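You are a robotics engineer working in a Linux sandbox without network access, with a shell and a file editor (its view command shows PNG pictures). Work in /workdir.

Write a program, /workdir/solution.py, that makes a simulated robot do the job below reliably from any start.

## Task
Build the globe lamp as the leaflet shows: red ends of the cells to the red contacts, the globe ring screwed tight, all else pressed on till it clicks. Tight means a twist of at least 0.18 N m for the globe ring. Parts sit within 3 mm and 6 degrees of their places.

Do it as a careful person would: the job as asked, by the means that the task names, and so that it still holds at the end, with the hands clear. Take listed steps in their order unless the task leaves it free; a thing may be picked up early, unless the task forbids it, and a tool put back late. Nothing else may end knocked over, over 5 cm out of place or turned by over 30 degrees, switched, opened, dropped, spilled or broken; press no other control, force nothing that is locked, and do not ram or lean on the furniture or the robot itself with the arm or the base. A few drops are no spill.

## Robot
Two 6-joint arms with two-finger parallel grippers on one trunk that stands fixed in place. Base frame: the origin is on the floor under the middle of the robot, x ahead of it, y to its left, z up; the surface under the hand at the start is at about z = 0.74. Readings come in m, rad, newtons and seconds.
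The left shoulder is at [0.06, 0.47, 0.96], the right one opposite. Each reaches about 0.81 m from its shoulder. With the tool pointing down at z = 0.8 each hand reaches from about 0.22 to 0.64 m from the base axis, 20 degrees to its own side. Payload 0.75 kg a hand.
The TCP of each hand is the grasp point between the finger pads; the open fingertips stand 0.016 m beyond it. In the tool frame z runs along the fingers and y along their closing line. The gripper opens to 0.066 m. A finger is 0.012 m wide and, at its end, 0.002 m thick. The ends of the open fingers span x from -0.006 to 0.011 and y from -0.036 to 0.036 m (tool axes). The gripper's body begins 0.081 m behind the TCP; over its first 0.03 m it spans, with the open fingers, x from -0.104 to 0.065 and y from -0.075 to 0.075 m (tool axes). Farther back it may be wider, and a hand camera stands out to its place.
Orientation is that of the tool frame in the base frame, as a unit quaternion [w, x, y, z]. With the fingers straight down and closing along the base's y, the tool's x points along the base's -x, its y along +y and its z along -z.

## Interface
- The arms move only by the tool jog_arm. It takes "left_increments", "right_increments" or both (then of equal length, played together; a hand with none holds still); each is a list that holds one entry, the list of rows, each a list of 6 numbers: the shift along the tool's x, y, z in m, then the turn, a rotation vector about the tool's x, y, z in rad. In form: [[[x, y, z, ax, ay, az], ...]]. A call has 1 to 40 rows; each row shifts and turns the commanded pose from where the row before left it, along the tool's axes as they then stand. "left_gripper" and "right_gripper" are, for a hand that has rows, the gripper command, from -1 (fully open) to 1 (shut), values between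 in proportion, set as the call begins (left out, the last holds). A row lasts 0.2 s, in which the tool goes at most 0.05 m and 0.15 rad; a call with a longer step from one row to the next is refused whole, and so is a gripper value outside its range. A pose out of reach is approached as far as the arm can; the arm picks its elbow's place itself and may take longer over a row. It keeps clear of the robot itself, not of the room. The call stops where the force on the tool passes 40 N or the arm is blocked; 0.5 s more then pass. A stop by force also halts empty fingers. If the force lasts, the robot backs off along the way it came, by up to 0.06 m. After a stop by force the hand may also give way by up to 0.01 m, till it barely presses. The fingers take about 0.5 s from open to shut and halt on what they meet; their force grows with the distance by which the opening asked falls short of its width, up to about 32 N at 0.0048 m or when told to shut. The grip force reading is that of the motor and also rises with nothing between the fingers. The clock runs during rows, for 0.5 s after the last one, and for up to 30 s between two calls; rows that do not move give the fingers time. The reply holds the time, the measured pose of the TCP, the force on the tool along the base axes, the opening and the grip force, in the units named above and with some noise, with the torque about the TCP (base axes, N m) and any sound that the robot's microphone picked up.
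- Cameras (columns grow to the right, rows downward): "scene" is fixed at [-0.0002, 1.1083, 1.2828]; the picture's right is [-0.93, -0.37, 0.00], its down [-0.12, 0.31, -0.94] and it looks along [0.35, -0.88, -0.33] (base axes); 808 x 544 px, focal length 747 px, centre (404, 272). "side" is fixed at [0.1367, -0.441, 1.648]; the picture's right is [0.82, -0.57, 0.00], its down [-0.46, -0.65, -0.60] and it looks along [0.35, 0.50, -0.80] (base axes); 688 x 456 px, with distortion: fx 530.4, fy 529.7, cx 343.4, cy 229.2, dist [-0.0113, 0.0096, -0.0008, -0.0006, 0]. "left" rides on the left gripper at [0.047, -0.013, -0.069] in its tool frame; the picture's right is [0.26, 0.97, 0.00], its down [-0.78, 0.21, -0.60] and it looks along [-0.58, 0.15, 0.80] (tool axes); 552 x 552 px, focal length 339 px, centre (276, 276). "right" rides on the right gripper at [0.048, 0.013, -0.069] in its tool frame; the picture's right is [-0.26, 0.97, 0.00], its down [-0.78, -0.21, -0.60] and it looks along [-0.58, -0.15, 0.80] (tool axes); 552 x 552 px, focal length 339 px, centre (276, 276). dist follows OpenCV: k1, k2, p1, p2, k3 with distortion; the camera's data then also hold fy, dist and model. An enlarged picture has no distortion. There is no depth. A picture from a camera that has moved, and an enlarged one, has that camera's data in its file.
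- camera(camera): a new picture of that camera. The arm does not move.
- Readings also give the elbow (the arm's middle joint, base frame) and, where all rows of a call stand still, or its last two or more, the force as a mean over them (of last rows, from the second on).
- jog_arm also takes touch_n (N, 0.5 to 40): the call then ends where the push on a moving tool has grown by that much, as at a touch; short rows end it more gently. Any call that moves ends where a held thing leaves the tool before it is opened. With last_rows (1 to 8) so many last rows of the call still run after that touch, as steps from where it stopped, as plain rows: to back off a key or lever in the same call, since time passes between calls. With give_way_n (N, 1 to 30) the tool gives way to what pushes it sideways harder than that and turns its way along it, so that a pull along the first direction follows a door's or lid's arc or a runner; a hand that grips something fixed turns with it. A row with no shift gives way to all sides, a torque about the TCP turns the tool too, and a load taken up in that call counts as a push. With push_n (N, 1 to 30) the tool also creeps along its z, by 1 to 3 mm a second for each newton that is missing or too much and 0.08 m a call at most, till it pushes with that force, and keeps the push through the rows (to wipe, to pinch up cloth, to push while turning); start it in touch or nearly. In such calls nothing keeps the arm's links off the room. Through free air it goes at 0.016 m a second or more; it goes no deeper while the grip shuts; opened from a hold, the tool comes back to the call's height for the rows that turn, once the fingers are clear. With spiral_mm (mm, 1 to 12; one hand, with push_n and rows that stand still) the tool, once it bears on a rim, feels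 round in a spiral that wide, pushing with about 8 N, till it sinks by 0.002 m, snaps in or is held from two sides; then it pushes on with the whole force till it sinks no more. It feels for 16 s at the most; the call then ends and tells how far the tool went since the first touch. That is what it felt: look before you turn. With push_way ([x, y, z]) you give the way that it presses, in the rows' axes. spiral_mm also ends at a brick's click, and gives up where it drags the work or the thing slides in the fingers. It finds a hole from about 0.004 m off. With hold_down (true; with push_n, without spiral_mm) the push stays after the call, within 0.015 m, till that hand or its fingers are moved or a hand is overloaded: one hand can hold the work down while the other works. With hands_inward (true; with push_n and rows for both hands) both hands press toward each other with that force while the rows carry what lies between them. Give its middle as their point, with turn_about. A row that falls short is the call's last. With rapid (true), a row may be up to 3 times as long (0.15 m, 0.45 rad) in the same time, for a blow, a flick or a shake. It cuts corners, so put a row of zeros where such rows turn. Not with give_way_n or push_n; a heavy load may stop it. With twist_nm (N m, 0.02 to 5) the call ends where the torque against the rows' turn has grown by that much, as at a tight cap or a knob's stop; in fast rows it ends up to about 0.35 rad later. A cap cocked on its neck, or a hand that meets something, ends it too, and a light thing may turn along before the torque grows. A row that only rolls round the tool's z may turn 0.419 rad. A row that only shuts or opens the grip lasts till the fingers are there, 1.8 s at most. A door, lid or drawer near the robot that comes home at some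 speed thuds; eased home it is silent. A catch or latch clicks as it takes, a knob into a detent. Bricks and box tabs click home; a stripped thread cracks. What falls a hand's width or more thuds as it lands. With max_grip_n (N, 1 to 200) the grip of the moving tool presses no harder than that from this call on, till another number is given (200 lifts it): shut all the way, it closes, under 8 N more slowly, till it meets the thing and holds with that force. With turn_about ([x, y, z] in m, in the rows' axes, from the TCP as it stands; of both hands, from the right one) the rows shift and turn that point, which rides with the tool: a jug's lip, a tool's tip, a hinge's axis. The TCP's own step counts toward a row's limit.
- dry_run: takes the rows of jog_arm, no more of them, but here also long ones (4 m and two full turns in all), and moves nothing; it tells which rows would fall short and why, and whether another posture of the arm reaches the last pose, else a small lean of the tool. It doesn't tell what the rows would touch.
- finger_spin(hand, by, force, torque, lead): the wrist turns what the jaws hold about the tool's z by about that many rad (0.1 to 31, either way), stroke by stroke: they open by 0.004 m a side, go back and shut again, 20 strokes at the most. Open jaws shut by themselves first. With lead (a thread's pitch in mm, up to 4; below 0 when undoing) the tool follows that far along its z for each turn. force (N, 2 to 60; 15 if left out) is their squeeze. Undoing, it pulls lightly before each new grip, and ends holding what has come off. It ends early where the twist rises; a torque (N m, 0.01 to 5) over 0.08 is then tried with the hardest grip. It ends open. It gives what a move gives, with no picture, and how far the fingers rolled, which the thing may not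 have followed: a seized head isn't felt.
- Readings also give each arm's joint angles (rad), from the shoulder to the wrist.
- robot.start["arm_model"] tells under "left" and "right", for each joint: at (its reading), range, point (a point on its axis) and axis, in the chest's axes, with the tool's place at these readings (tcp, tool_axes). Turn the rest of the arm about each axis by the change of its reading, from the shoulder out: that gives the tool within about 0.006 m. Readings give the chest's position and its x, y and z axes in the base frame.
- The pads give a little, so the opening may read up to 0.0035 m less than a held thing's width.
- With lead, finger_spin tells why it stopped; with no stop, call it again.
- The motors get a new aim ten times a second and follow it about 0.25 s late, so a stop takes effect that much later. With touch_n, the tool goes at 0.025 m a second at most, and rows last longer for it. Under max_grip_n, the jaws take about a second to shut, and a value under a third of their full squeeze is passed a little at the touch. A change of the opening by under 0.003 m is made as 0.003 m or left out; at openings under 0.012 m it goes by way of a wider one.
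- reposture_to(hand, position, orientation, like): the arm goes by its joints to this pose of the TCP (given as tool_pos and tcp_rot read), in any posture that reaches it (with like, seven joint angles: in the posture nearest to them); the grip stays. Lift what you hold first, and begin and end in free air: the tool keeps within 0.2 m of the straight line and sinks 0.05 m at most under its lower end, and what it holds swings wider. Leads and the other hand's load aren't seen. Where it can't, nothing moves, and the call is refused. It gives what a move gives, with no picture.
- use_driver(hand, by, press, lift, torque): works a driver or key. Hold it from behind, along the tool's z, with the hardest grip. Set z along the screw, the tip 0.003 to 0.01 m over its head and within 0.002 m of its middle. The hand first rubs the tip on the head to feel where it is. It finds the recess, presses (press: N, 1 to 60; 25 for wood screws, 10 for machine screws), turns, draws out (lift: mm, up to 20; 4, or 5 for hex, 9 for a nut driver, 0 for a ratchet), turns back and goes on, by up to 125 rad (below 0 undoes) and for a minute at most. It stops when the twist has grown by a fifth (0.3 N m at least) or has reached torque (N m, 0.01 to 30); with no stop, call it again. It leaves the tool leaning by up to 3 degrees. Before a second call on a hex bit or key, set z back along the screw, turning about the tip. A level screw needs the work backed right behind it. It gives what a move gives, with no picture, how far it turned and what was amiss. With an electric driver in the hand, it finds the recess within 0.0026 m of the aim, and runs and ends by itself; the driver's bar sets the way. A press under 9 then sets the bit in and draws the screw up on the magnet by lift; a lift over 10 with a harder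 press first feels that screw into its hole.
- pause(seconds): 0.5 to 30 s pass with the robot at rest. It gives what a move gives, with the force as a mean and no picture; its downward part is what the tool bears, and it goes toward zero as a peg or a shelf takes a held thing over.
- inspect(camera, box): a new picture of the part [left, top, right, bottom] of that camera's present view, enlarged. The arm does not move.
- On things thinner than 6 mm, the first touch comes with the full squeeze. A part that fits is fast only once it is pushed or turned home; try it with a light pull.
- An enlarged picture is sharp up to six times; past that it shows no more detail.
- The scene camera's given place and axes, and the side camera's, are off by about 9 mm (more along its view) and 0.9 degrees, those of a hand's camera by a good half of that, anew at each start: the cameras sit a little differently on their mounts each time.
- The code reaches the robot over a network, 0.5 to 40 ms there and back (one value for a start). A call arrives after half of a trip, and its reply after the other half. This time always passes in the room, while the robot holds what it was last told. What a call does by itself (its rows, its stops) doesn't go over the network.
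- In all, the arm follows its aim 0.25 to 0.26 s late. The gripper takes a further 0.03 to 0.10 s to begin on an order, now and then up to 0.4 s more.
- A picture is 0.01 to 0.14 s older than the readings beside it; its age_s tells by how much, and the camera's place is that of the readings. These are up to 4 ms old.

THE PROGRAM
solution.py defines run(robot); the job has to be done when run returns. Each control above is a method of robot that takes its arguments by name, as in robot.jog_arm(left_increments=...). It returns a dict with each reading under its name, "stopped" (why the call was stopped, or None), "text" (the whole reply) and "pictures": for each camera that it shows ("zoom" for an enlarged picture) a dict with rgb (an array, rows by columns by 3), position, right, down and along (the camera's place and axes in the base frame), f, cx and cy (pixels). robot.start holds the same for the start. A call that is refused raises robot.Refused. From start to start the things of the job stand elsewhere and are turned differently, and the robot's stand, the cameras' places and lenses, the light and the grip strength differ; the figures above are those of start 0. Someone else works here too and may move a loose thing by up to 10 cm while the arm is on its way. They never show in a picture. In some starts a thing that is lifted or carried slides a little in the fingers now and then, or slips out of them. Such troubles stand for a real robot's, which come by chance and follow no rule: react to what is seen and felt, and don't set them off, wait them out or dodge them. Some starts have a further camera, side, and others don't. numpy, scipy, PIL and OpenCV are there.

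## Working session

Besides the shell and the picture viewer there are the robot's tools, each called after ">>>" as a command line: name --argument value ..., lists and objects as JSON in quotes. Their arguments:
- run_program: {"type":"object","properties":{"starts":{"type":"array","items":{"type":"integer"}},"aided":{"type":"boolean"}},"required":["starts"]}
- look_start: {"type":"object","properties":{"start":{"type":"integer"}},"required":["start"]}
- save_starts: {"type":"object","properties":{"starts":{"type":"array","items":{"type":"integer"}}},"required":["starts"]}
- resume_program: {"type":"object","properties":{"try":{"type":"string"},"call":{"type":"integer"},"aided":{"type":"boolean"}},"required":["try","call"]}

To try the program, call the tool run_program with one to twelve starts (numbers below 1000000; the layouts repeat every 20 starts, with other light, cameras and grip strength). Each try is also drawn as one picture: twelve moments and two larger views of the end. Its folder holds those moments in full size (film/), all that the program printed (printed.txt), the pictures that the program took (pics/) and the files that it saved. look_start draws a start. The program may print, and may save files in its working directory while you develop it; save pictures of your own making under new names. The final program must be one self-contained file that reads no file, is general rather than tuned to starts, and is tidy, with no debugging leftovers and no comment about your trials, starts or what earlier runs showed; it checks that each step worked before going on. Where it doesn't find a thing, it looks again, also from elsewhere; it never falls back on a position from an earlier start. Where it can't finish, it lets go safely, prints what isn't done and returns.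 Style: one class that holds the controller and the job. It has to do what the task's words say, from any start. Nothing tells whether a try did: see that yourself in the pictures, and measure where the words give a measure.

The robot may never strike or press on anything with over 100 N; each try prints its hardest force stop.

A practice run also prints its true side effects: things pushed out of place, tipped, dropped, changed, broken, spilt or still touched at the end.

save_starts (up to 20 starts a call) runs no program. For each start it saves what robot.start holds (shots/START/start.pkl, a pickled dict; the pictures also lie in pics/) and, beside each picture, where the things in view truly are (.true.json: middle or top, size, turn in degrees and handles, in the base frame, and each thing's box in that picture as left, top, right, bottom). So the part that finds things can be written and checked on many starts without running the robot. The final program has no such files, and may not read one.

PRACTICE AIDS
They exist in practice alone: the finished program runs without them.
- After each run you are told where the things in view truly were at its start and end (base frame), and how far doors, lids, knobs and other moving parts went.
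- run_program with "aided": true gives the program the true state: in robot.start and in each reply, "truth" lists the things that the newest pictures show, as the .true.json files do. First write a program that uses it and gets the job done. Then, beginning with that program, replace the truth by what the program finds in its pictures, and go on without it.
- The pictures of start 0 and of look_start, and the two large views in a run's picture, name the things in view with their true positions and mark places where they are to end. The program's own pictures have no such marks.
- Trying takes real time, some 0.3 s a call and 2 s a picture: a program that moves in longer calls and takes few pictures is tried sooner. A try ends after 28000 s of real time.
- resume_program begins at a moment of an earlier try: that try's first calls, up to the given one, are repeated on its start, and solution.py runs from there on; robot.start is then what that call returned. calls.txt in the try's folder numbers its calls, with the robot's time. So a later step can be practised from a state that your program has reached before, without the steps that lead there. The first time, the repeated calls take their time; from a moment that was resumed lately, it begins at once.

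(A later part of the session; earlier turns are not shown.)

```bash
cd /workdir; python3 -c "
import pickle, cv2, numpy as np
for cam in ['scene','side','left','right']:
  for part in range(2):
    ims=[]
    for s in range(part*10,part*10+10):
        d=pickle.load(open(f'shots/{s}/start.pkl','rb'))
        im=d['pictures'][cam]['rgb'][:,:,::-1].copy()
        im=cv2.resize(im,(600,404) if cam in('scene','side') else (450,450))
        cv2.putText(im,str(s),(5,25),0,0.9,(0,255,0),2)
        ims.append(im)
    n=3 if cam in('scene','side') else 4
    ims+= [ims[0]*0]*2
    cv2.imwrite(f'dev/m_{cam}{part}.jpg',np.vstack([np.hstack(ims[i:i+n]) for i in range(0,12,n)]))
"
```

```text
(no output)
```

View /workdir/dev/m_side0.jpg

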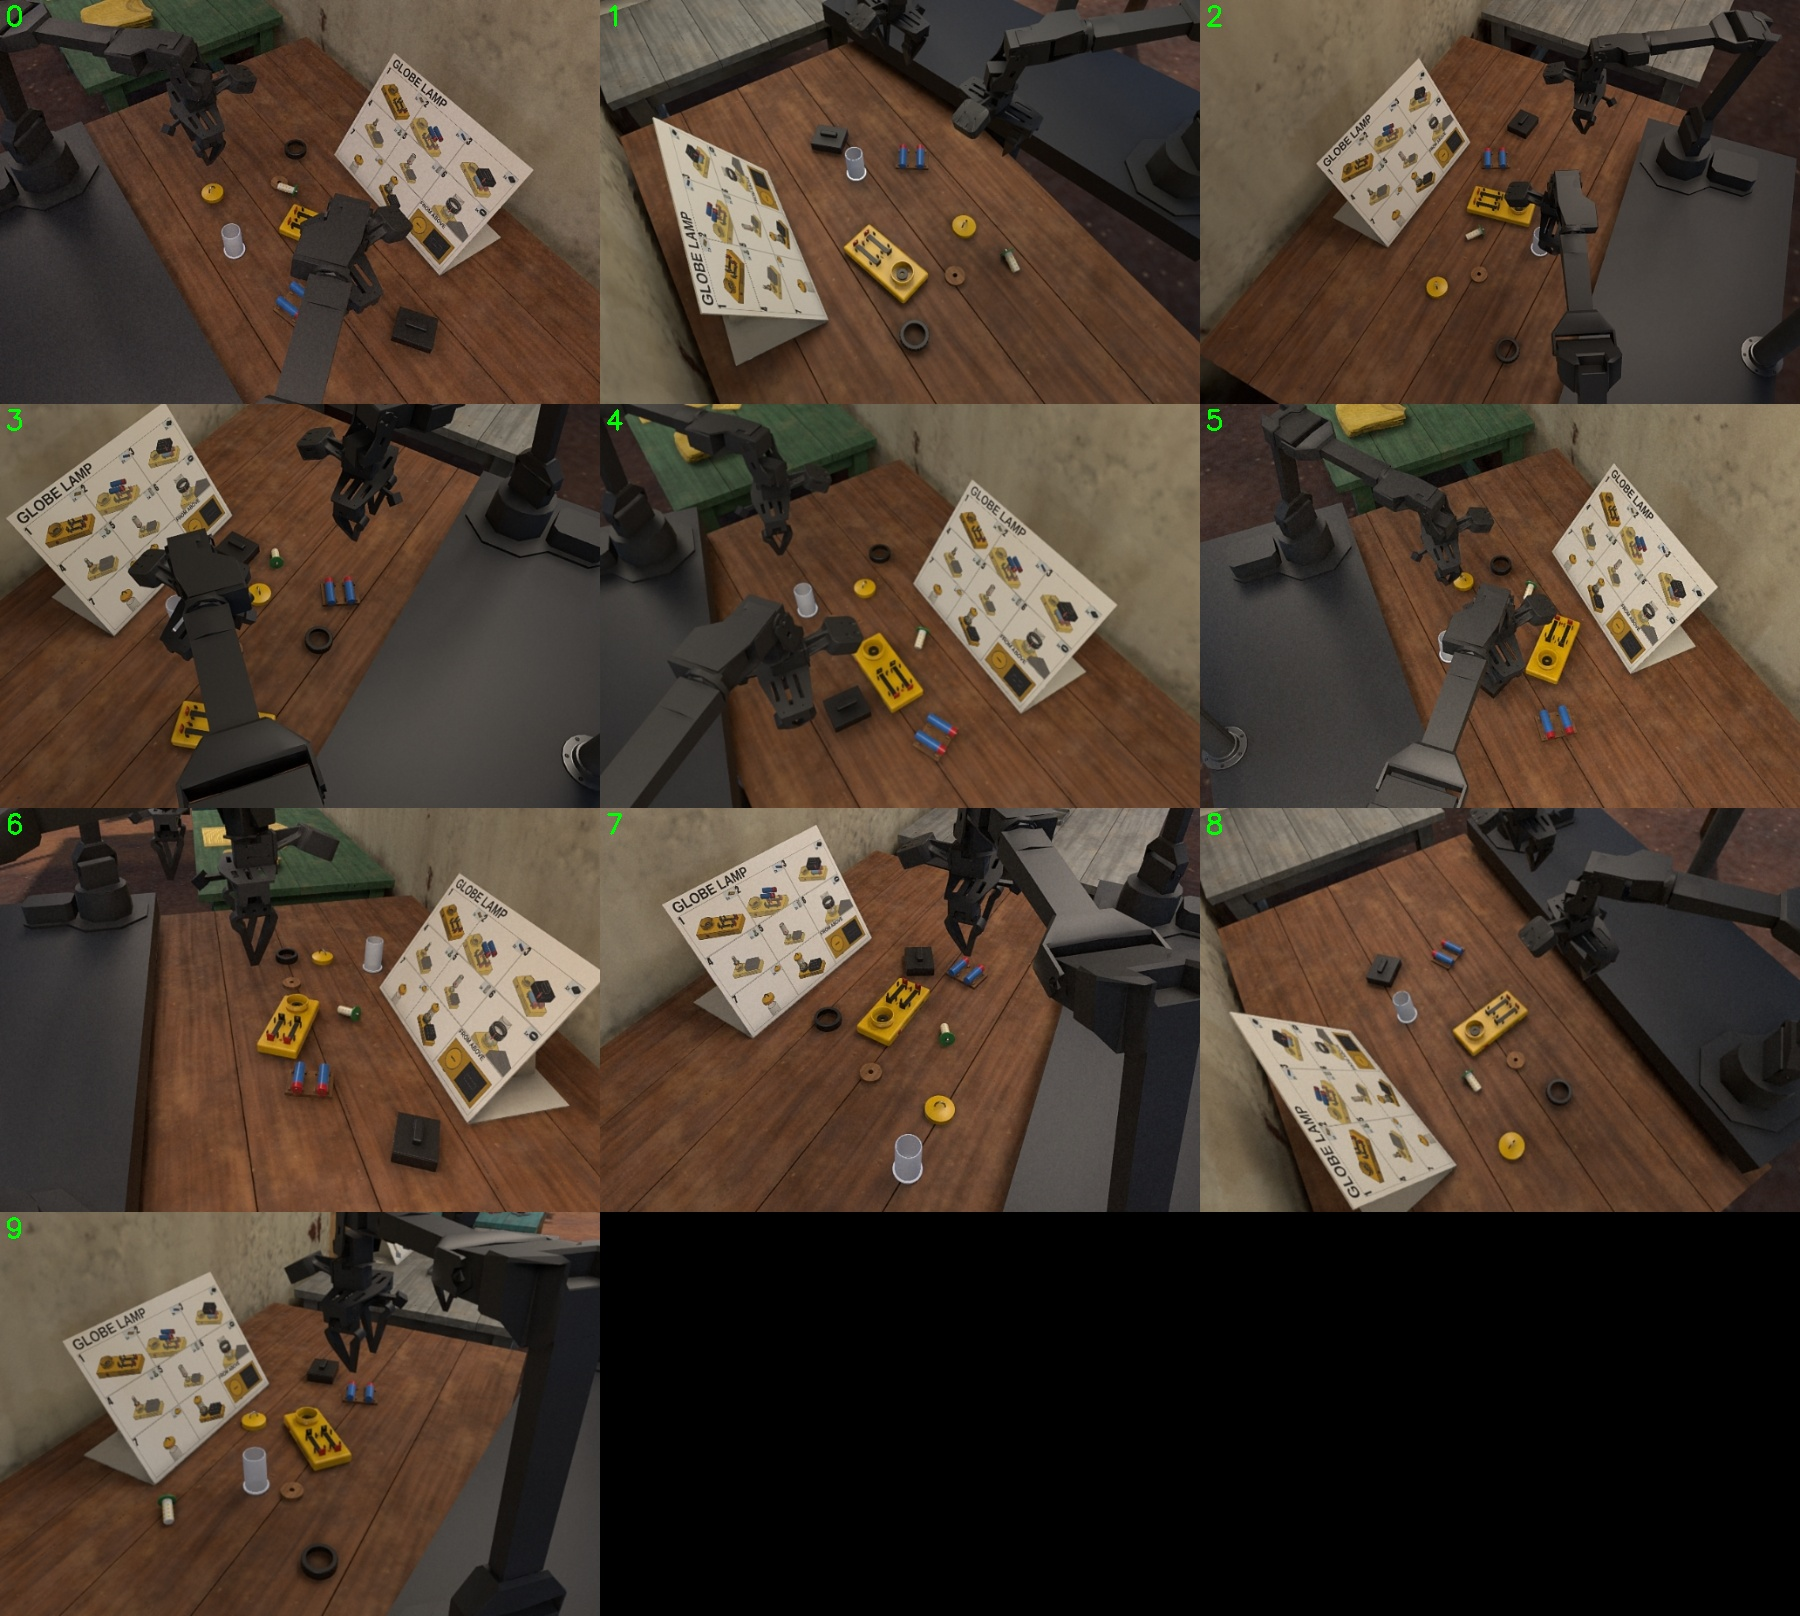

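View /workdir/dev/m_scene1.jpg

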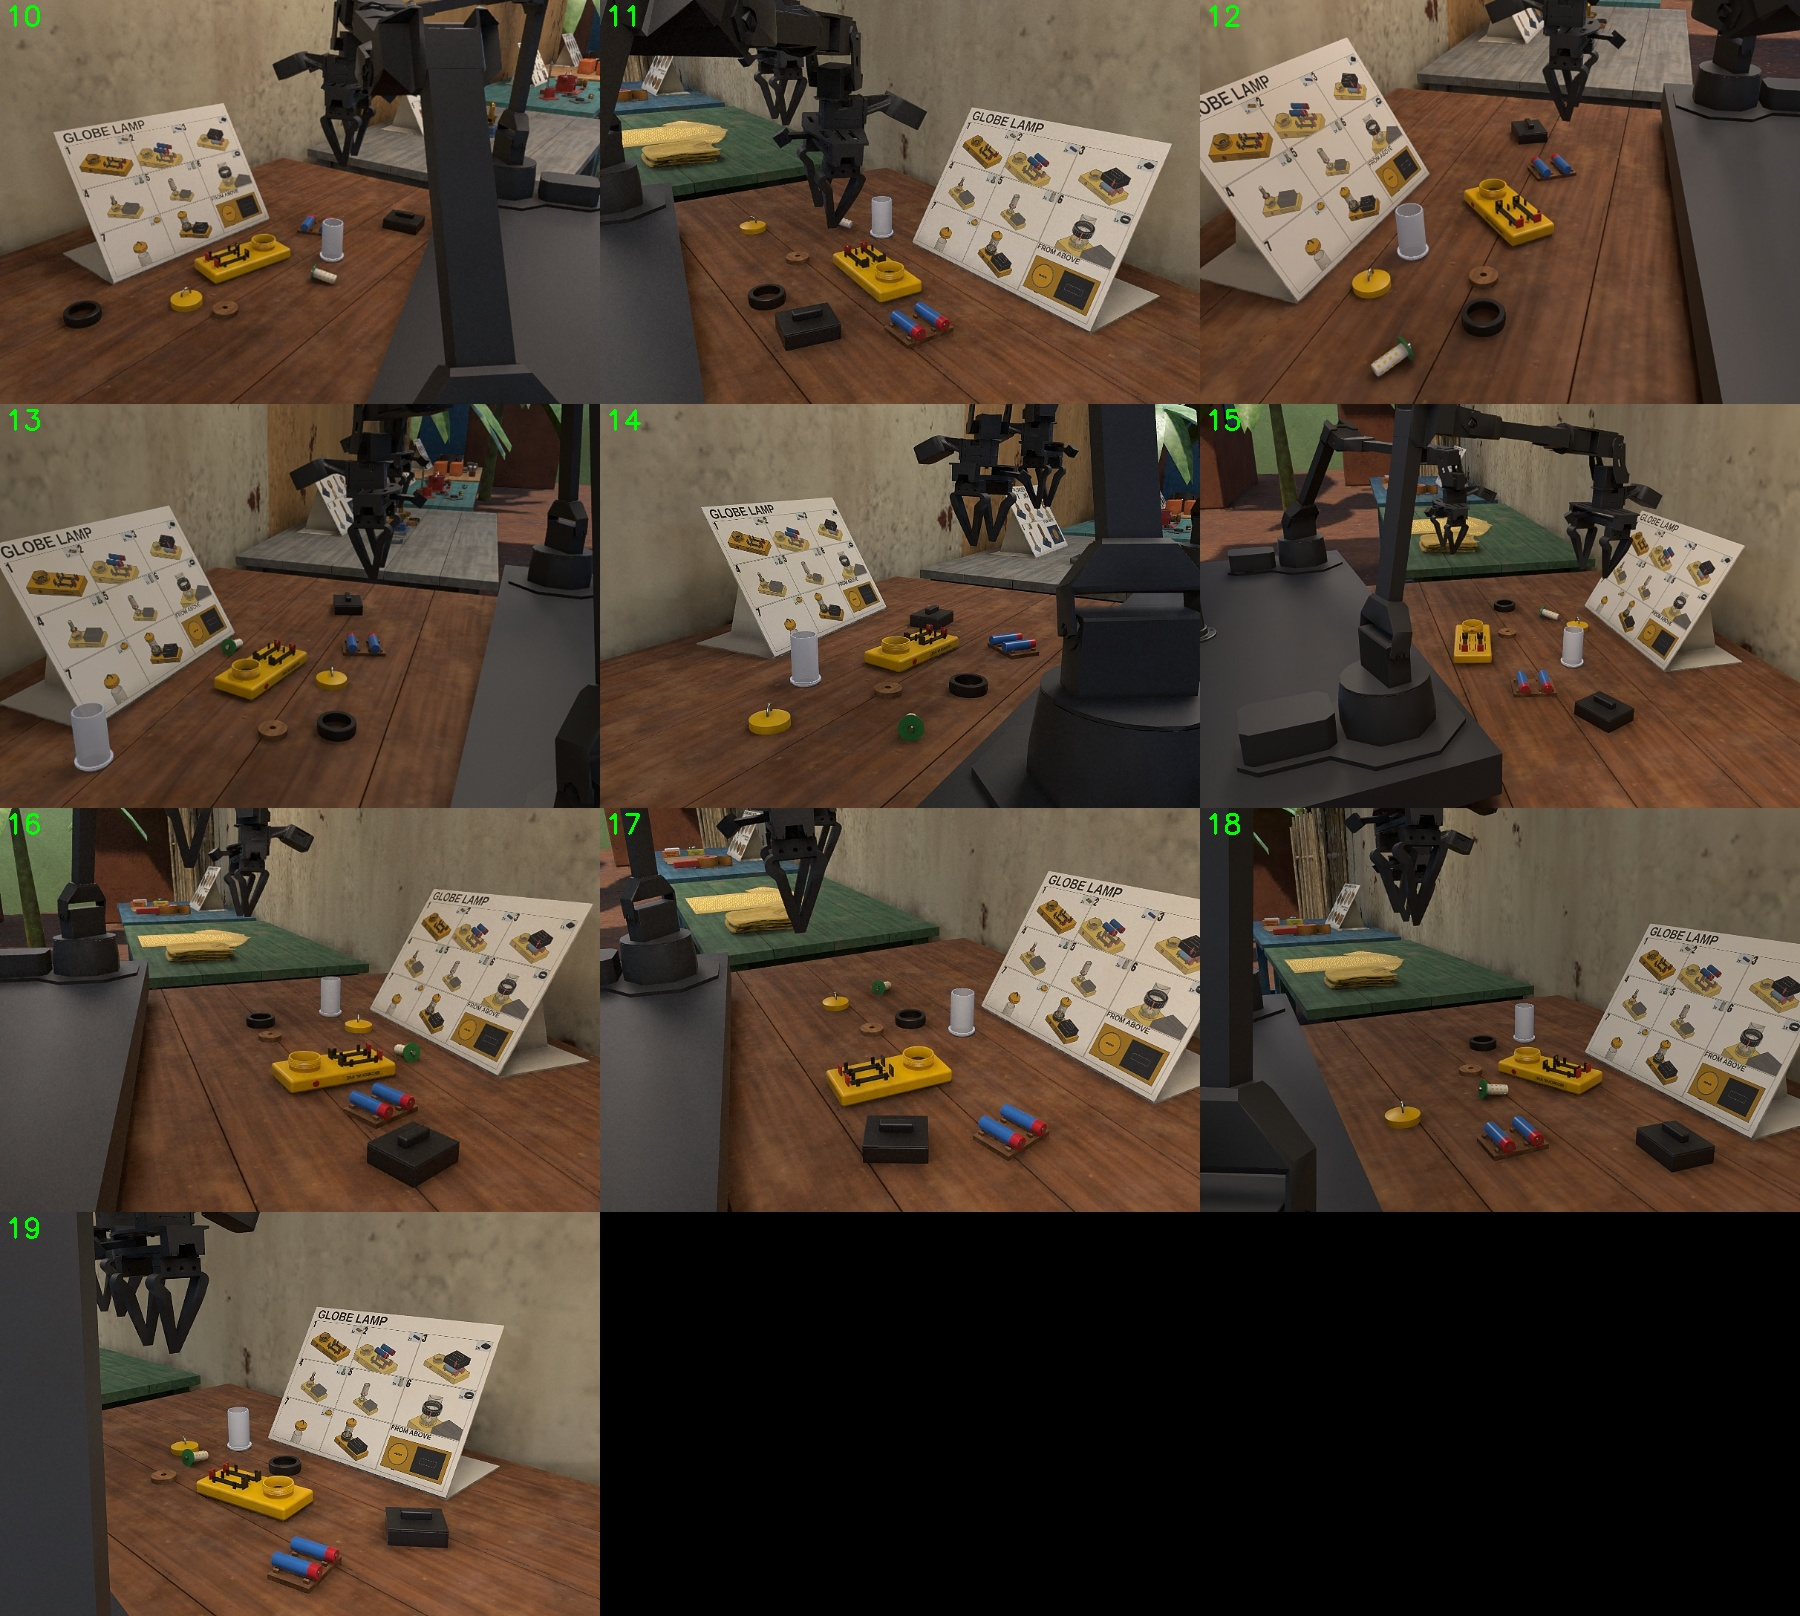

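View /workdir/dev/m_left0.jpg

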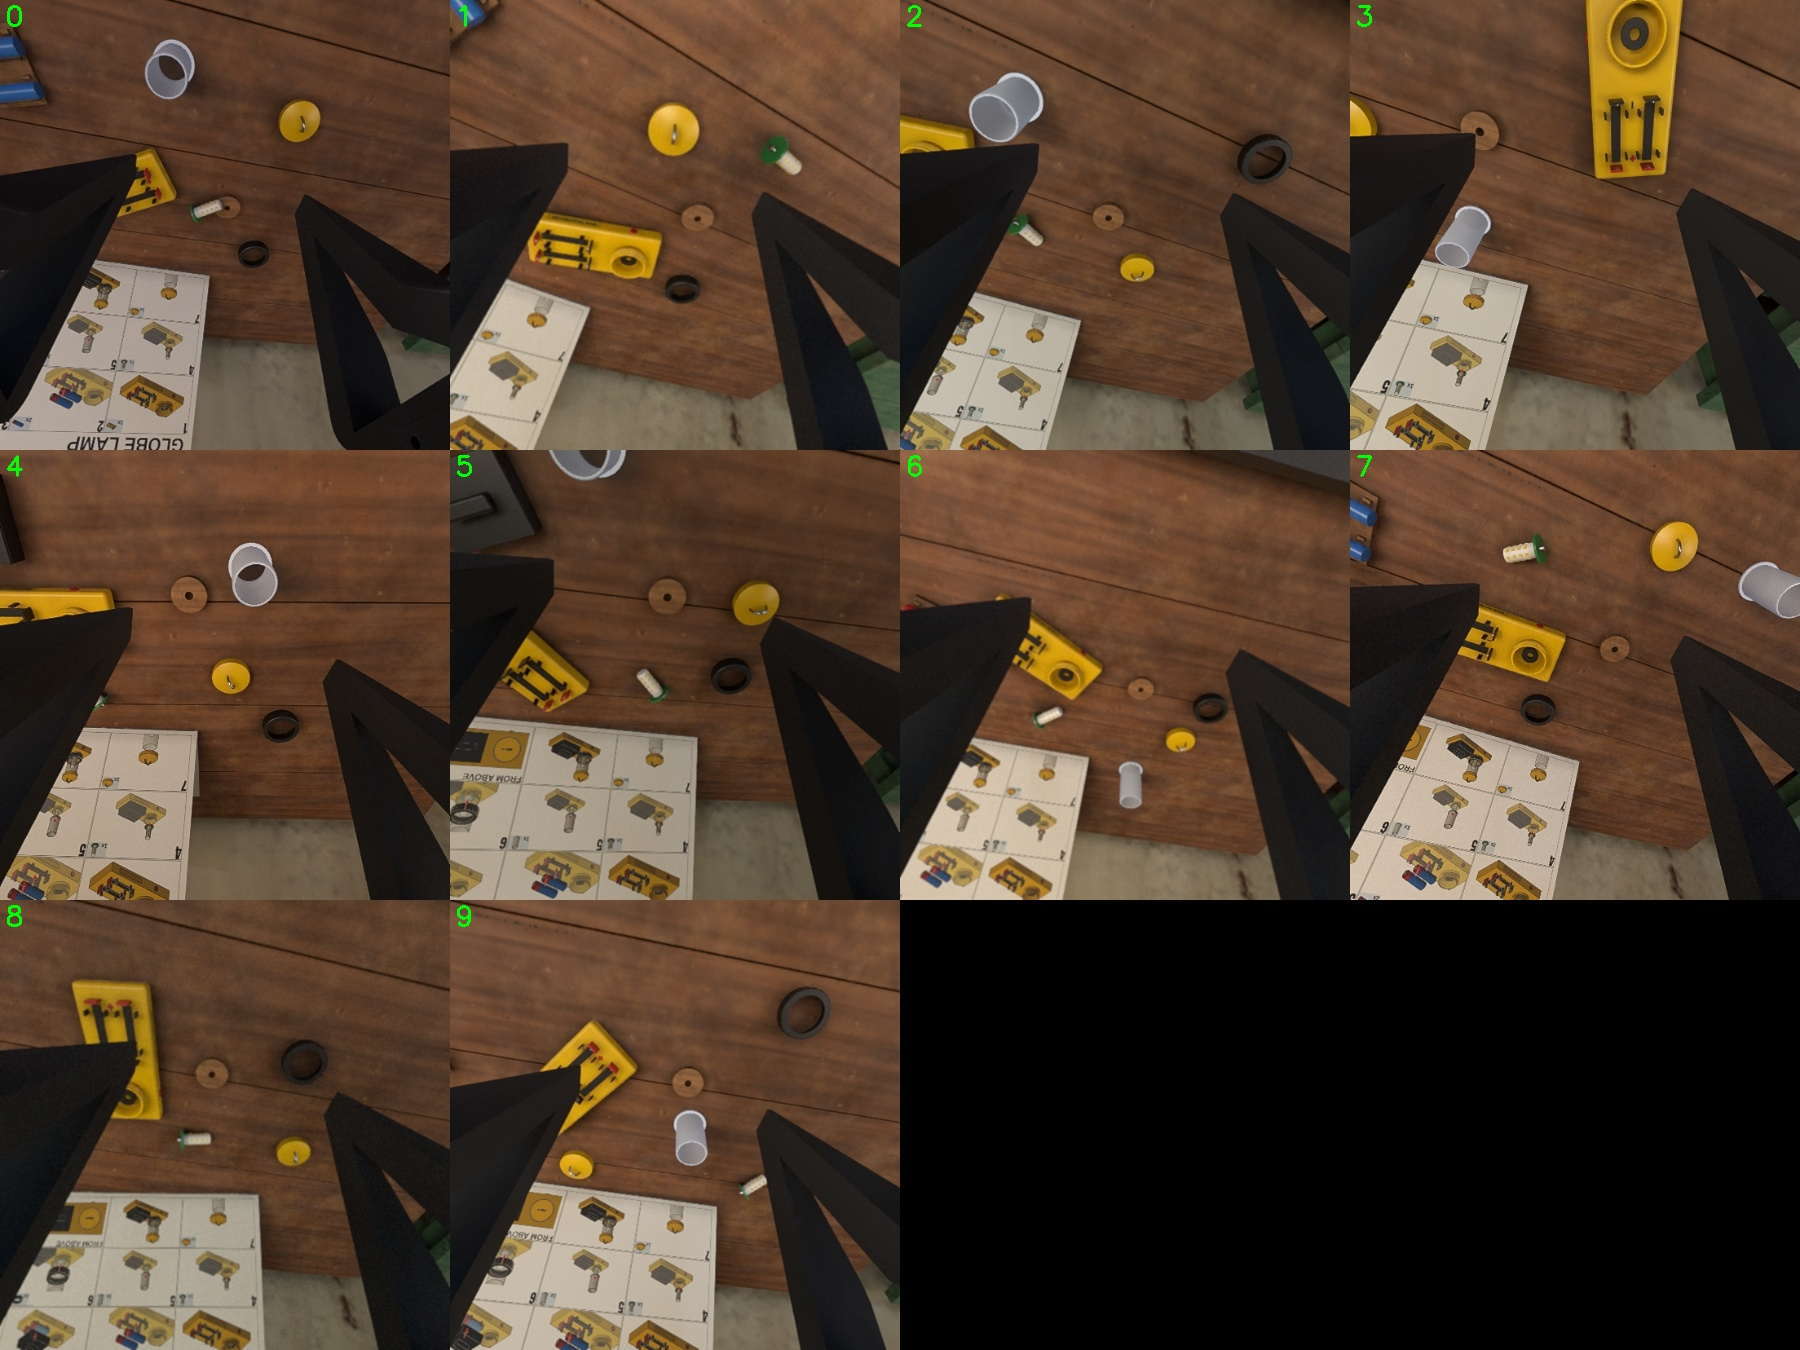

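```bash
cd /workdir; cat > solution.py <<'E'
import numpy as np, cv2
def run(robot):
    print(robot.start.keys())
    print(robot.start.get('truth'))
    x0,y0,x1,y1=415,140,775,450
    k=0
    for box in [[440,140,620,260],[590,160,770,280],[420,220,600,340],[560,250,740,370],[415,290,595,410],[540,330,720,450],[300,320,440,410],[380,395,490,470],[225,400,335,475],[190,370,260,425],[185,280,235,320],[355,255,405,325],[240,330,290,360]]:
        r=robot.inspect(camera='scene',box=box)
        p=r['pictures']['zoom']
        if k==0: print(r['text'],{a:(b if a!='rgb' else b.shape) for a,b in p.items()})
        k+=1
E
```

```text
(no output)
```

>>> run_program --starts '[11]' --aided true

```text
start 11: the program ran to its end; ended at 0 s after 13 calls; force stops 0; side effects: none; picture: runs/002_start11/film.png
truly, at the start (base frame, m): lamp base middle [0.487, 0.175, 0.761], turned 98.0 degrees; lamp globe middle [0.573, 0.361, 0.78], turned 177.0 degrees; lamp cell middle [0.463, -0.016, 0.757], turned -79.0 degrees; lamp cell middle [0.506, -0.007, 0.757], turned -79.0 degrees; cell cover middle [0.331, 0.046, 0.759], turned 180.0 degrees; light stick middle [0.508, 0.442, 0.753], turned -87.0 degrees; globe ring middle [0.295, 0.164, 0.749], turned -36.0 degrees; lamp hat middle [0.328, 0.497, 0.756], turned -43.0 degrees; cell rest middle [0.483, -0.012, 0.746], turned -79.0 degrees; wooden ring middle [0.379, 0.302, 0.745], turned -79.0 degrees; lamp leaflet middle [0.754, 0.108, 0.873], turned -77.0 degrees
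truly, at the end (base frame, m): lamp base middle [0.487, 0.175, 0.761], turned 98.0 degrees; lamp globe middle [0.573, 0.361, 0.78], turned 177.0 degrees; lamp cell middle [0.463, -0.016, 0.757], turned -79.0 degrees; lamp cell middle [0.506, -0.007, 0.757], turned -79.0 degrees; cell cover middle [0.331, 0.046, 0.759], turned 180.0 degrees; light stick middle [0.508, 0.442, 0.753], turned -87.0 degrees; globe ring middle [0.295, 0.164, 0.749], turned -36.0 degrees; lamp hat middle [0.328, 0.497, 0.756], turned -43.0 degrees; cell rest middle [0.483, -0.012, 0.746], turned -79.0 degrees; wooden ring middle [0.379, 0.302, 0.745], turned -79.0 degrees; lamp leaflet middle [0.754, 0.108, 0.873], turned -77.0 degrees
dict_keys(['stopped', 'text', 'clock', 'left_tool_pos', 'left_tcp_rot', 'left_ft_force', 'left_ft_torque', 'left_opening', 'left_gripper_force', 'left_joint angles', 'left_elbow', 'right_tool_pos', 'right_tcp_rot', 'right_ft_force', 'right_ft_torque', 'right_opening', 'right_gripper_force', 'right_joint angles', 'right_elbow', 'chest position', 'chest axes', 'truth', 'pictures', 'arm_model'])
[{'name': 'lamp base', 'centre': [0.487, 0.175, 0.761], 'size': [0.18, 0.084, 0.042], 'yaw': 98.0, 'tilt': 0, 'foot_top_z': [0.74, 0.782]}, {'name': 'lamp globe', 'centre': [0.573, 0.361, 0.78], 'size': [0.049, 0.049, 0.08], 'yaw': 177.0, 'tilt': 0, 'foot_top_z': [0.74, 0.82]}, {'name': 'lamp cell', 'centre': [0.463, -0.016, 0.757], 'size': [0.065, 0.018, 0.018], 'yaw': -79.0, 'tilt': 11, 'foot_top_z': [0.746, 0.768]}, {'name': 'lamp cell', 'centre': [0.506, -0.007, 0.757], 'size': [0.065, 0.018, 0.018], 'yaw': -79.0, 'tilt': 11, 'foot_top_z': [0.746, 0.768]}, {'name': 'cell cover', 'centre': [0.331, 0.046, 0.759], 'size': [0.081, 0.067, 0.039], 'yaw': 180.0, 'tilt': 0,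 'foot_top_z': [0.74, 0.779]}, {'name': 'light stick', 'centre': [0.508, 0.442, 0.753], 'size': [0.033, 0.033, 0.052], 'yaw': -87.0, 'tilt': 101, 'foot_top_z': [0.729, 0.776]}, {'name': 'globe ring', 'centre': [0.295, 0.164, 0.749], 'size': [0.059, 0.059, 0.018], 'yaw': -36.0, 'tilt': 0, 'foot_top_z': [0.74, 0.758]}, {'name': 'lamp hat', 'centre': [0.328, 0.497, 0.756], 'size': [0.054, 0.054, 0.033], 'yaw': -43.0, 'tilt': 0, 'foot_top_z': [0.74, 0.773]}, {'name': 'cell rest', 'centre': [0.483, -0.012, 0.746], 'size': [0.06, 0.084, 0.013], 'yaw': -79.0, 'tilt': 0, 'foot_top_z': [0.74, 0.753]}, {'name': 'wooden ring', 'centre': [0.379, 0.302, 0.745], 'size': [0.044, 0.044, 0.01], 'yaw': -79.0, 'tilt': 0, 'foot_top_z': [0.74, 0.75]}, {'name': 'lamp leaflet', 'centre': [0.754, 0.108, 0.873], 'size': [0.42, 0.193, 0.265], 'yaw': -77.0, 'tilt': 0, 'foot_top_z': [0.74, 1.005]}]
4.49 times; it has an f, cx and cy of its own {'position': array([ 0.1715, -0.6438,  1.1814]), 'right': array([ 0.9192, -0.3938,  0.    ]), 'down': array([-0.126 , -0.2942, -0.9474]), 'along': array([ 0.3731,  0.8709, -0.32  ]), 'f': 3354.6, 'cx': -161.6, 'cy': 595.2, 'age_s': 0.082, 'rgb': (544, 808, 3)}
```

```bash
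cd /workdir; ls -R runs/002_start11 | head -60; cat runs/002_start11/calls.txt; python3 -c "
import cv2,glob,numpy as np
fs=sorted(glob.glob('runs/002_start11/pics/*zoom*.png'))
ims=[cv2.imread(f) for f in fs]
print([i.shape for i in ims])
def pad(i,h=560,w=820):
    o=np.zeros((h,w,3),np.uint8); i=i[:h,:w]; o[:i.shape[0],:i.shape[1]]=i; return o
ims=[pad(i) for i in ims]
cv2.imwrite('dev/a.png',np.vstack([np.hstack(ims[i:i+2]) for i in (0,2,4)]))
ims.append(ims[0]*0)
cv2.imwrite('dev/b.png',np.vstack([np.hstack(ims[i:i+2]) for i in (6,8,10,12)]))
"
```

```text
runs/002_start11:
calls.txt
film
film.png
pics
printed.txt
solution.py

runs/002_start11/film:
00_0s.png
01_0s.png
02_0s.png
03_0s.png
04_0s.png
05_0s.png
06_0s.png
07_0s.png
08_0s.png
09_0s.png
10_0s.png
11_0s.png

runs/002_start11/pics:
000_left.json
000_left.png
000_right.json
000_right.png
000_scene.json
000_scene.png
000_side.json
000_side.png
001_zoom.json
001_zoom.png
002_zoom.json
002_zoom.png
003_zoom.json
003_zoom.png
004_zoom.json
004_zoom.png
005_zoom.json
005_zoom.png
006_zoom.json
006_zoom.png
007_zoom.json
007_zoom.png
008_zoom.json
008_zoom.png
009_zoom.json
009_zoom.png
010_zoom.json
010_zoom.png
011_zoom.json
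011_zoom.png
012_zoom.json
012_zoom.png
013_zoom.json
013_zoom.png
1 0.1 s inspect
2 0.1 s inspect
3 0.1 s inspect
4 0.2 s inspect
5 0.2 s inspect
6 0.2 s inspect
7 0.2 s inspect
8 0.3 s inspect
9 0.3 s inspect
10 0.3 s inspect
11 0.3 s inspect
12 0.4 s inspect
13 0.4 s inspect
[(544, 808, 3), (544, 808, 3), (544, 808, 3), (544, 808, 3), (544, 808, 3), (544, 808, 3), (544, 808, 3), (544, 808, 3), (544, 808, 3), (544, 808, 3), (544, 808, 3), (544, 808, 3), (544, 808, 3)]
```

View /workdir/dev/a.png

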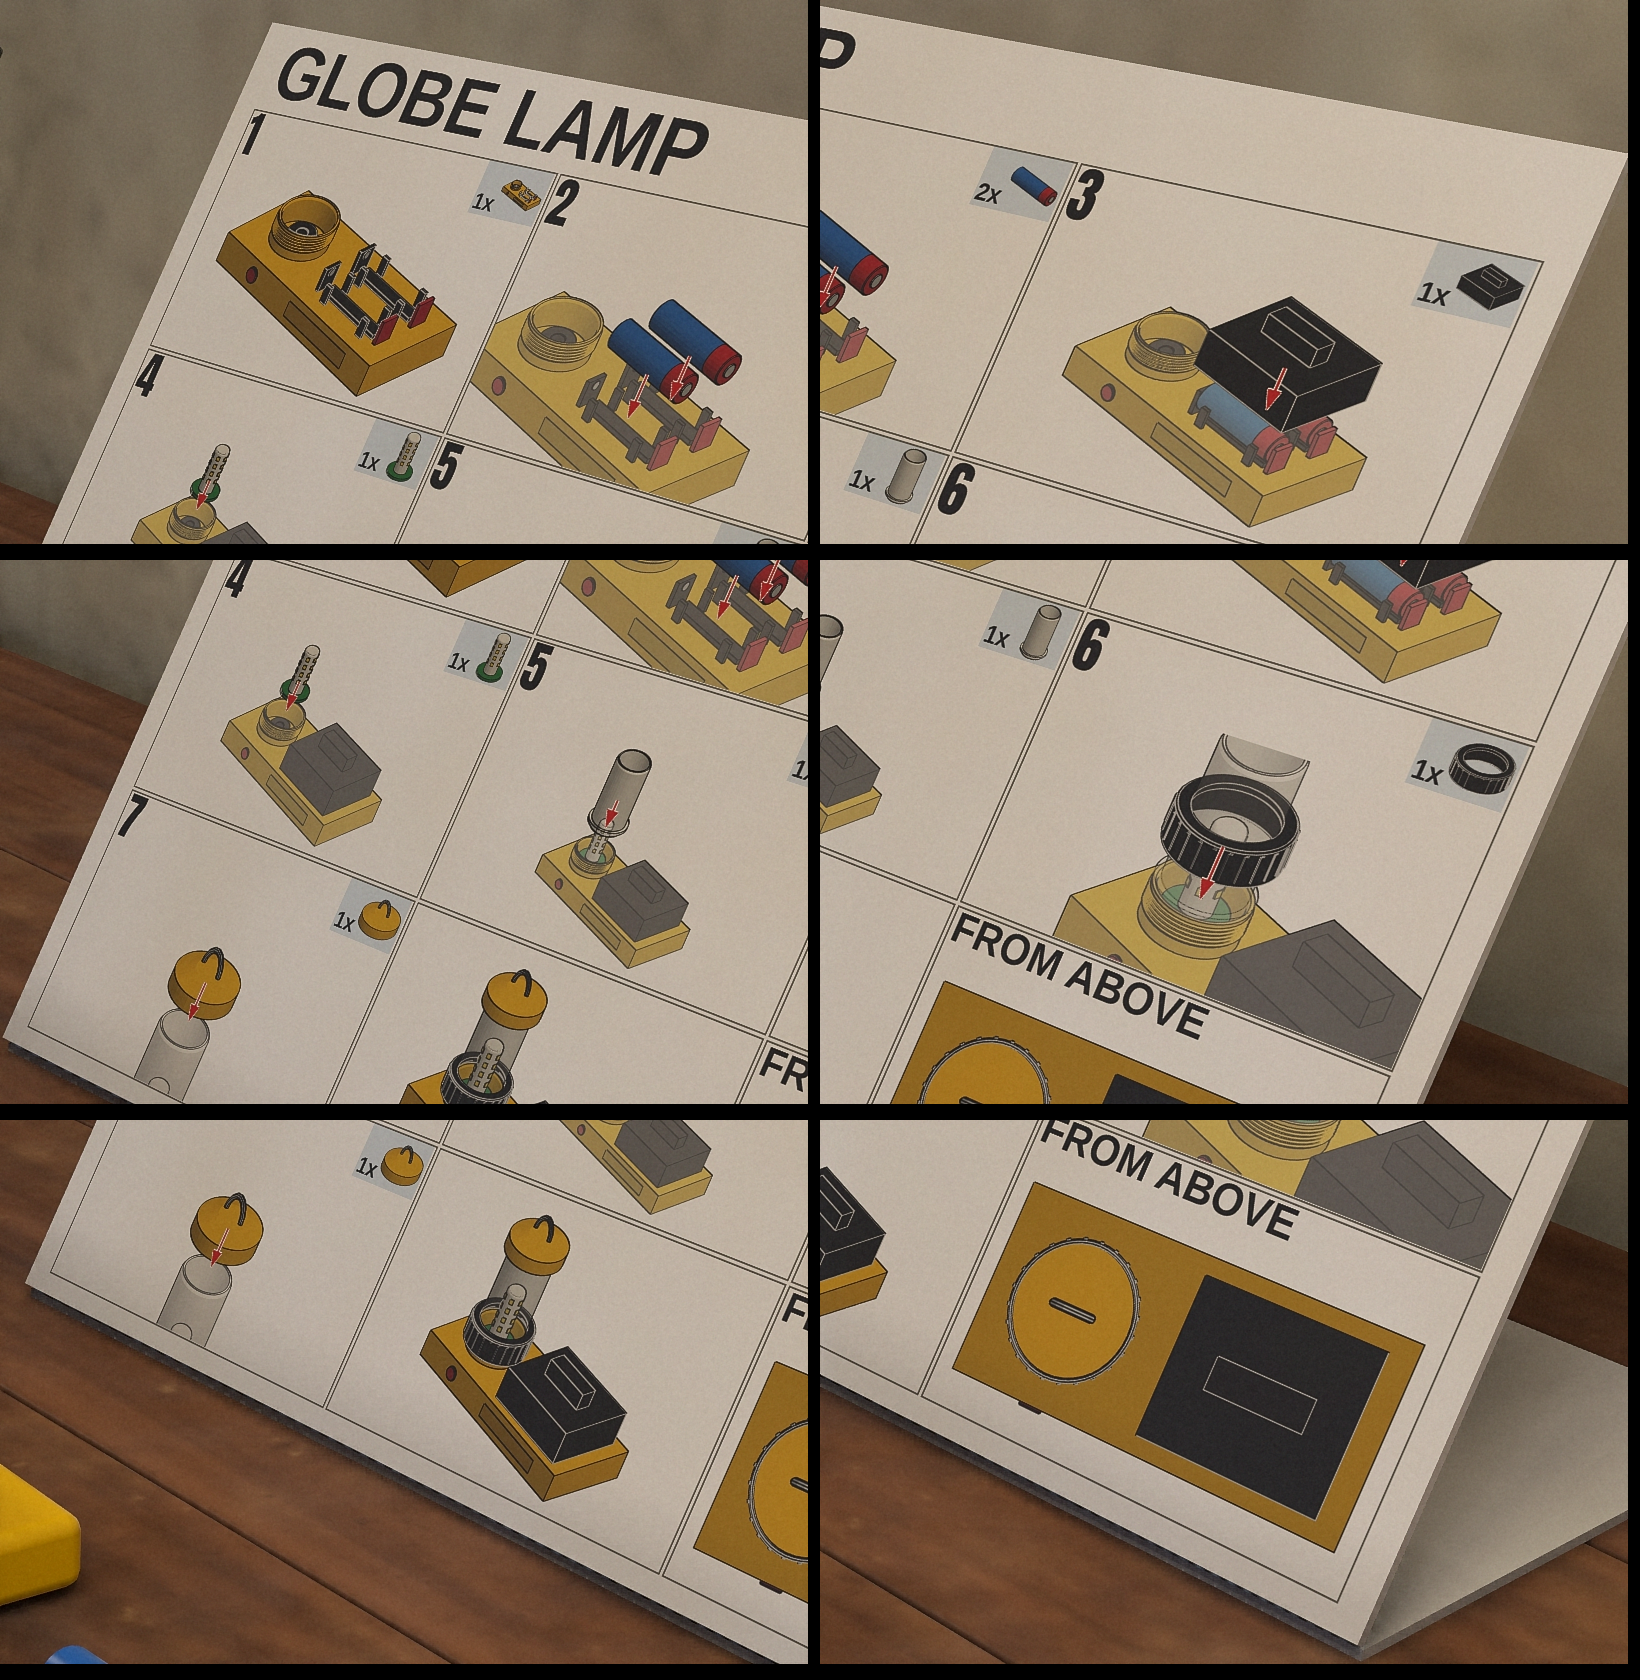

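View /workdir/dev/b.png

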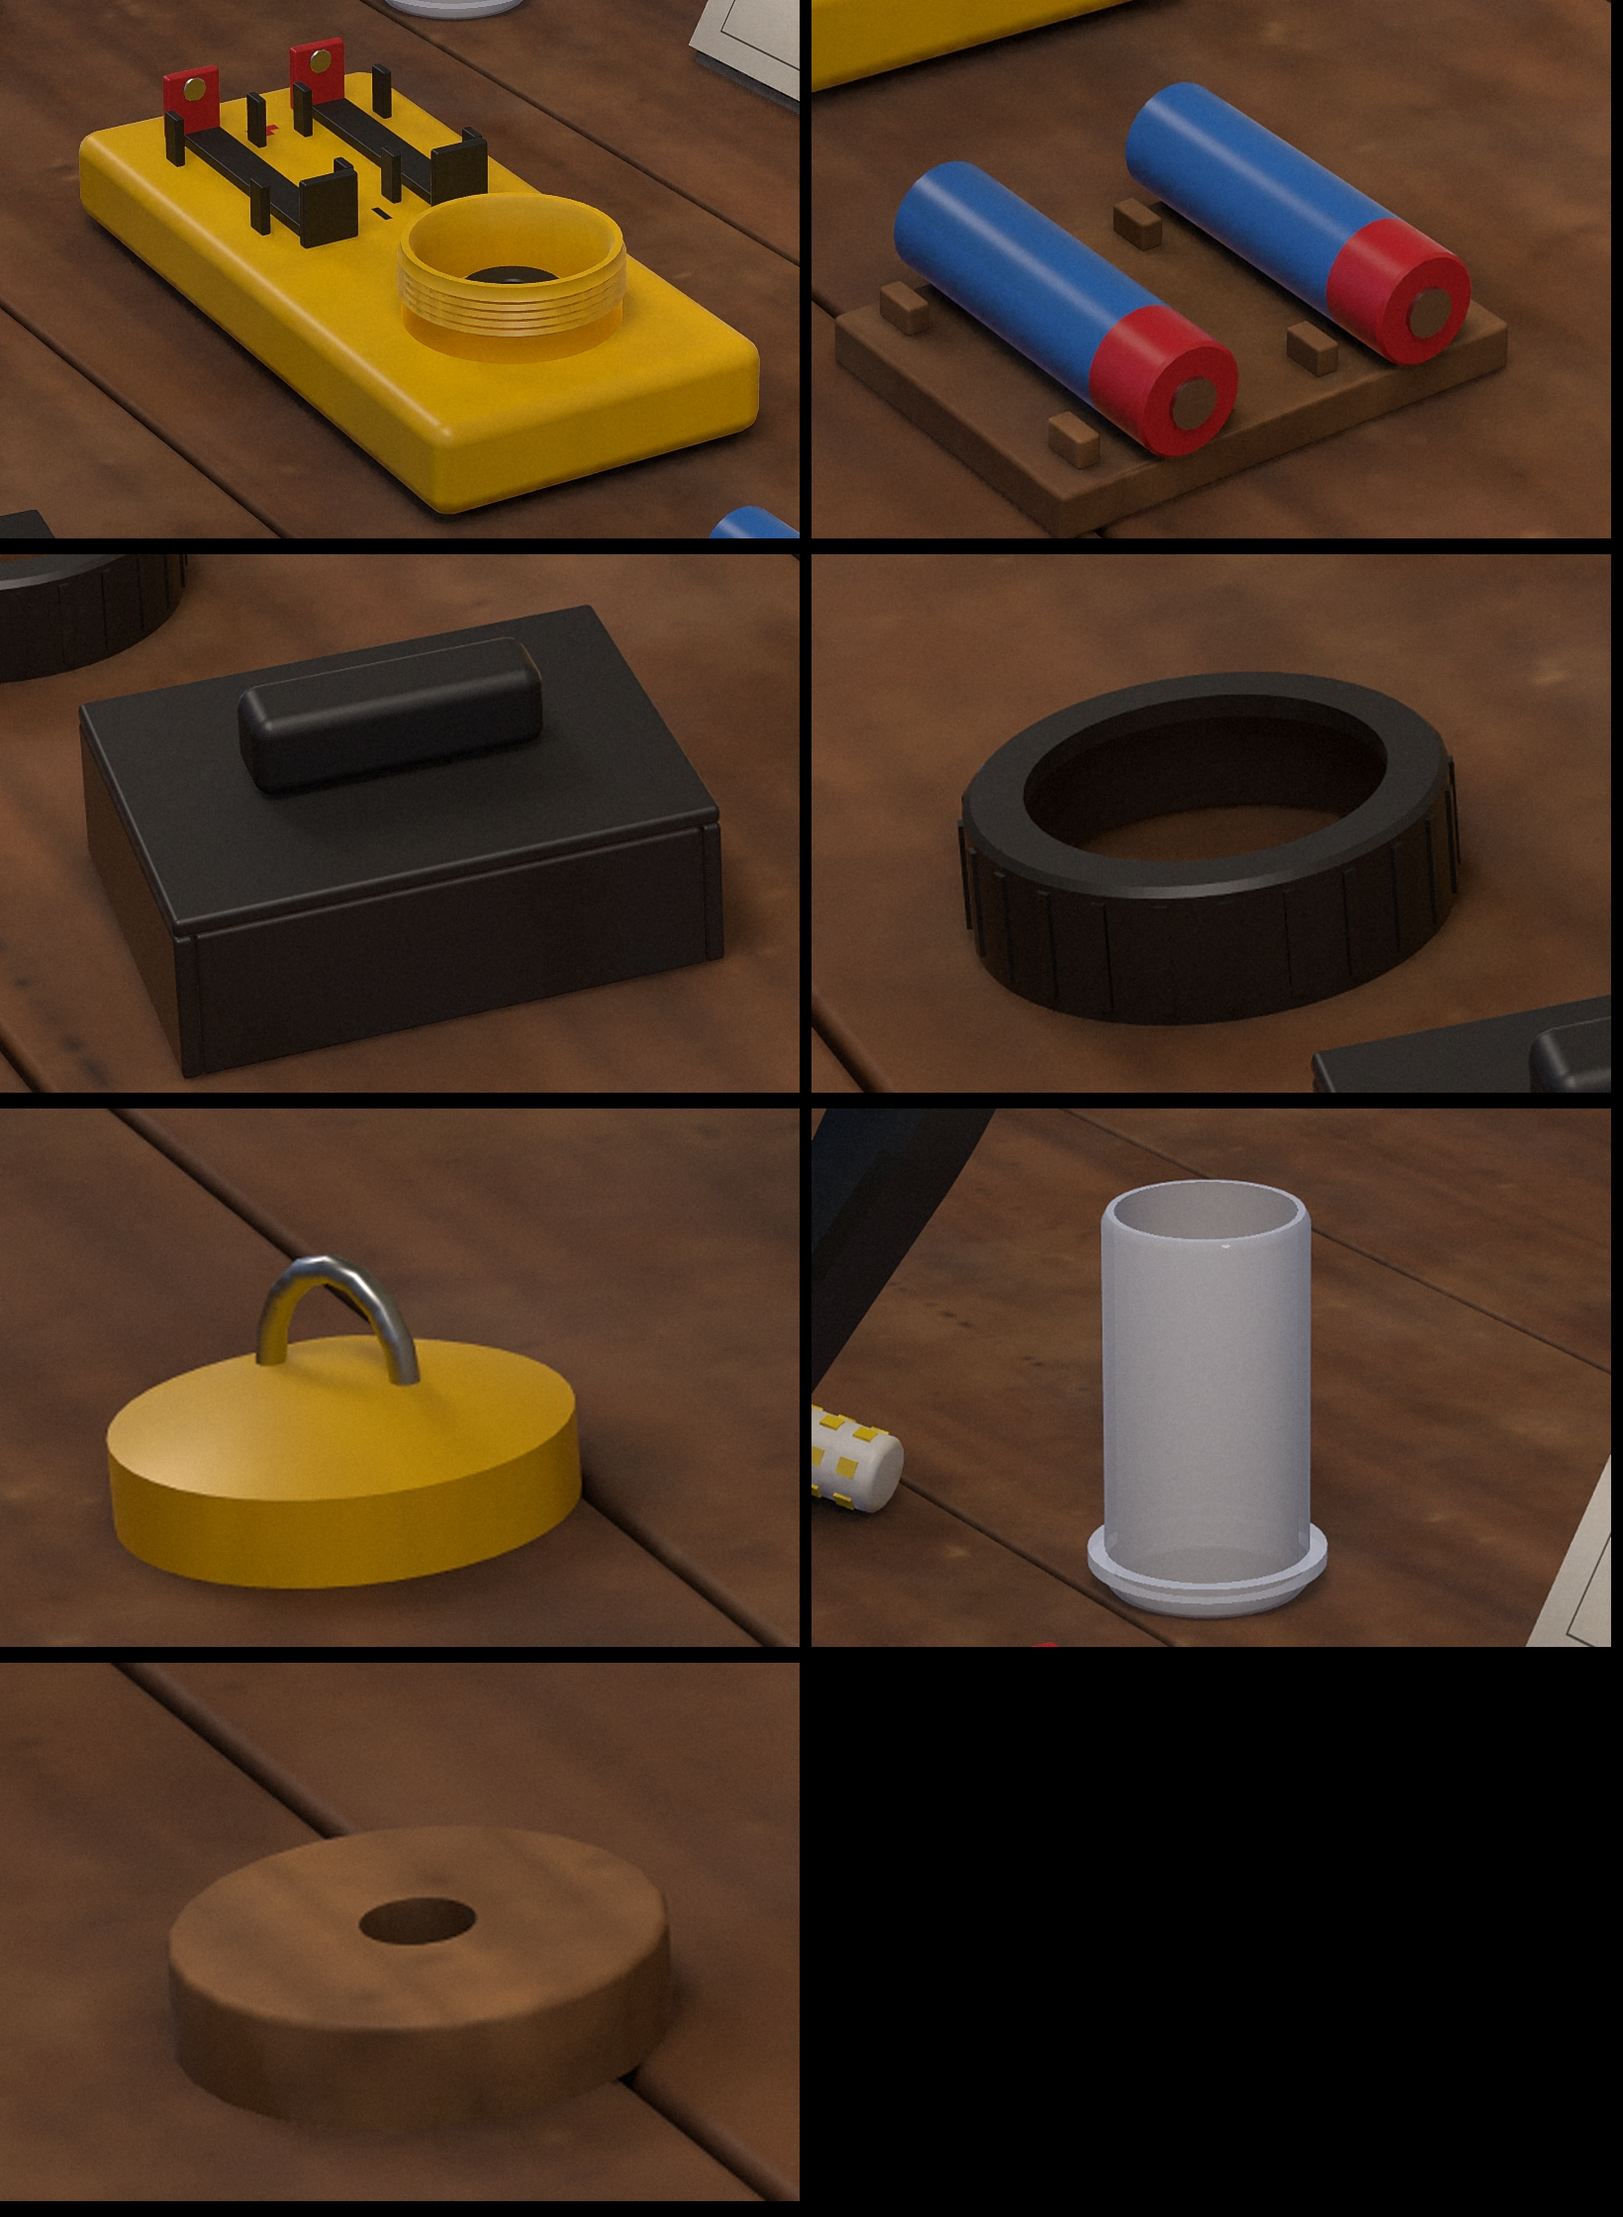

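```bash
cd /workdir; cat > solution.py <<'E'
import numpy as np, cv2, time, os, sys
def run(robot):
    print(os.getcwd(), os.listdir('.'), sys.path, os.path.exists('/workdir/dev'), os.cpu_count())
    print([a for a in dir(robot) if not a.startswith('_')])
    def j(**k):
        t=time.time(); r=robot.jog_arm(**k)
        print('%.2f'%(time.time()-t), r['clock'], r['stopped'], r['left_tool_pos'], r['left_tcp_rot'], r['left_ft_force'], r['left_opening'],r['left_gripper_force'], list(r['pictures']))
        return r
    Z=[0]*6
    r=j(left_increments=[[Z]]); print(r['text']); print(r.keys())
    for i in range(3): j(left_increments=[[Z]])
    for i in range(3): j(left_increments=[[[0,0,0.02,0,0,0]]])
    for i in range(2): j(left_increments=[[Z]])
    for i in range(3): j(left_increments=[[[0,0,-0.02,0,0,0]]])
    for i in range(2): j(left_increments=[[Z]])
    for i in range(8): j(left_increments=[[[-0.001,0,0,0,0,0]]])
    for i in range(8): j(left_increments=[[[0.001,0,0,0,0,0]]])
    for i in range(8): j(left_increments=[[[0,0.001,0,0,0,0]]])
    for i in range(8): j(left_increments=[[[0,-0.001,0,0,0,0]]])
    for i in range(8): j(left_increments=[[[0,0,0.001,0,0,0]]])
    for i in range(8): j(left_increments=[[[0,0,-0.001,0,0,0]]])
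    t=time.time(); r=robot.camera(camera='left'); print(time.time()-t, r['text'], r.keys())
    r=j(left_increments=[[Z]*40])
    r=robot.dry_run(left_increments=[[[-0.5,0,0,0,0,0]]]); print(r)
    r=robot.dry_run(left_increments=[[[-0.1,0,0,0,0,0]]]); print(r)
    for g in (0,0.5,1,-1):
        j(left_increments=[[Z]*3],left_gripper=g)
        robot.camera(camera='left')
E
```

```text
(no output)
```

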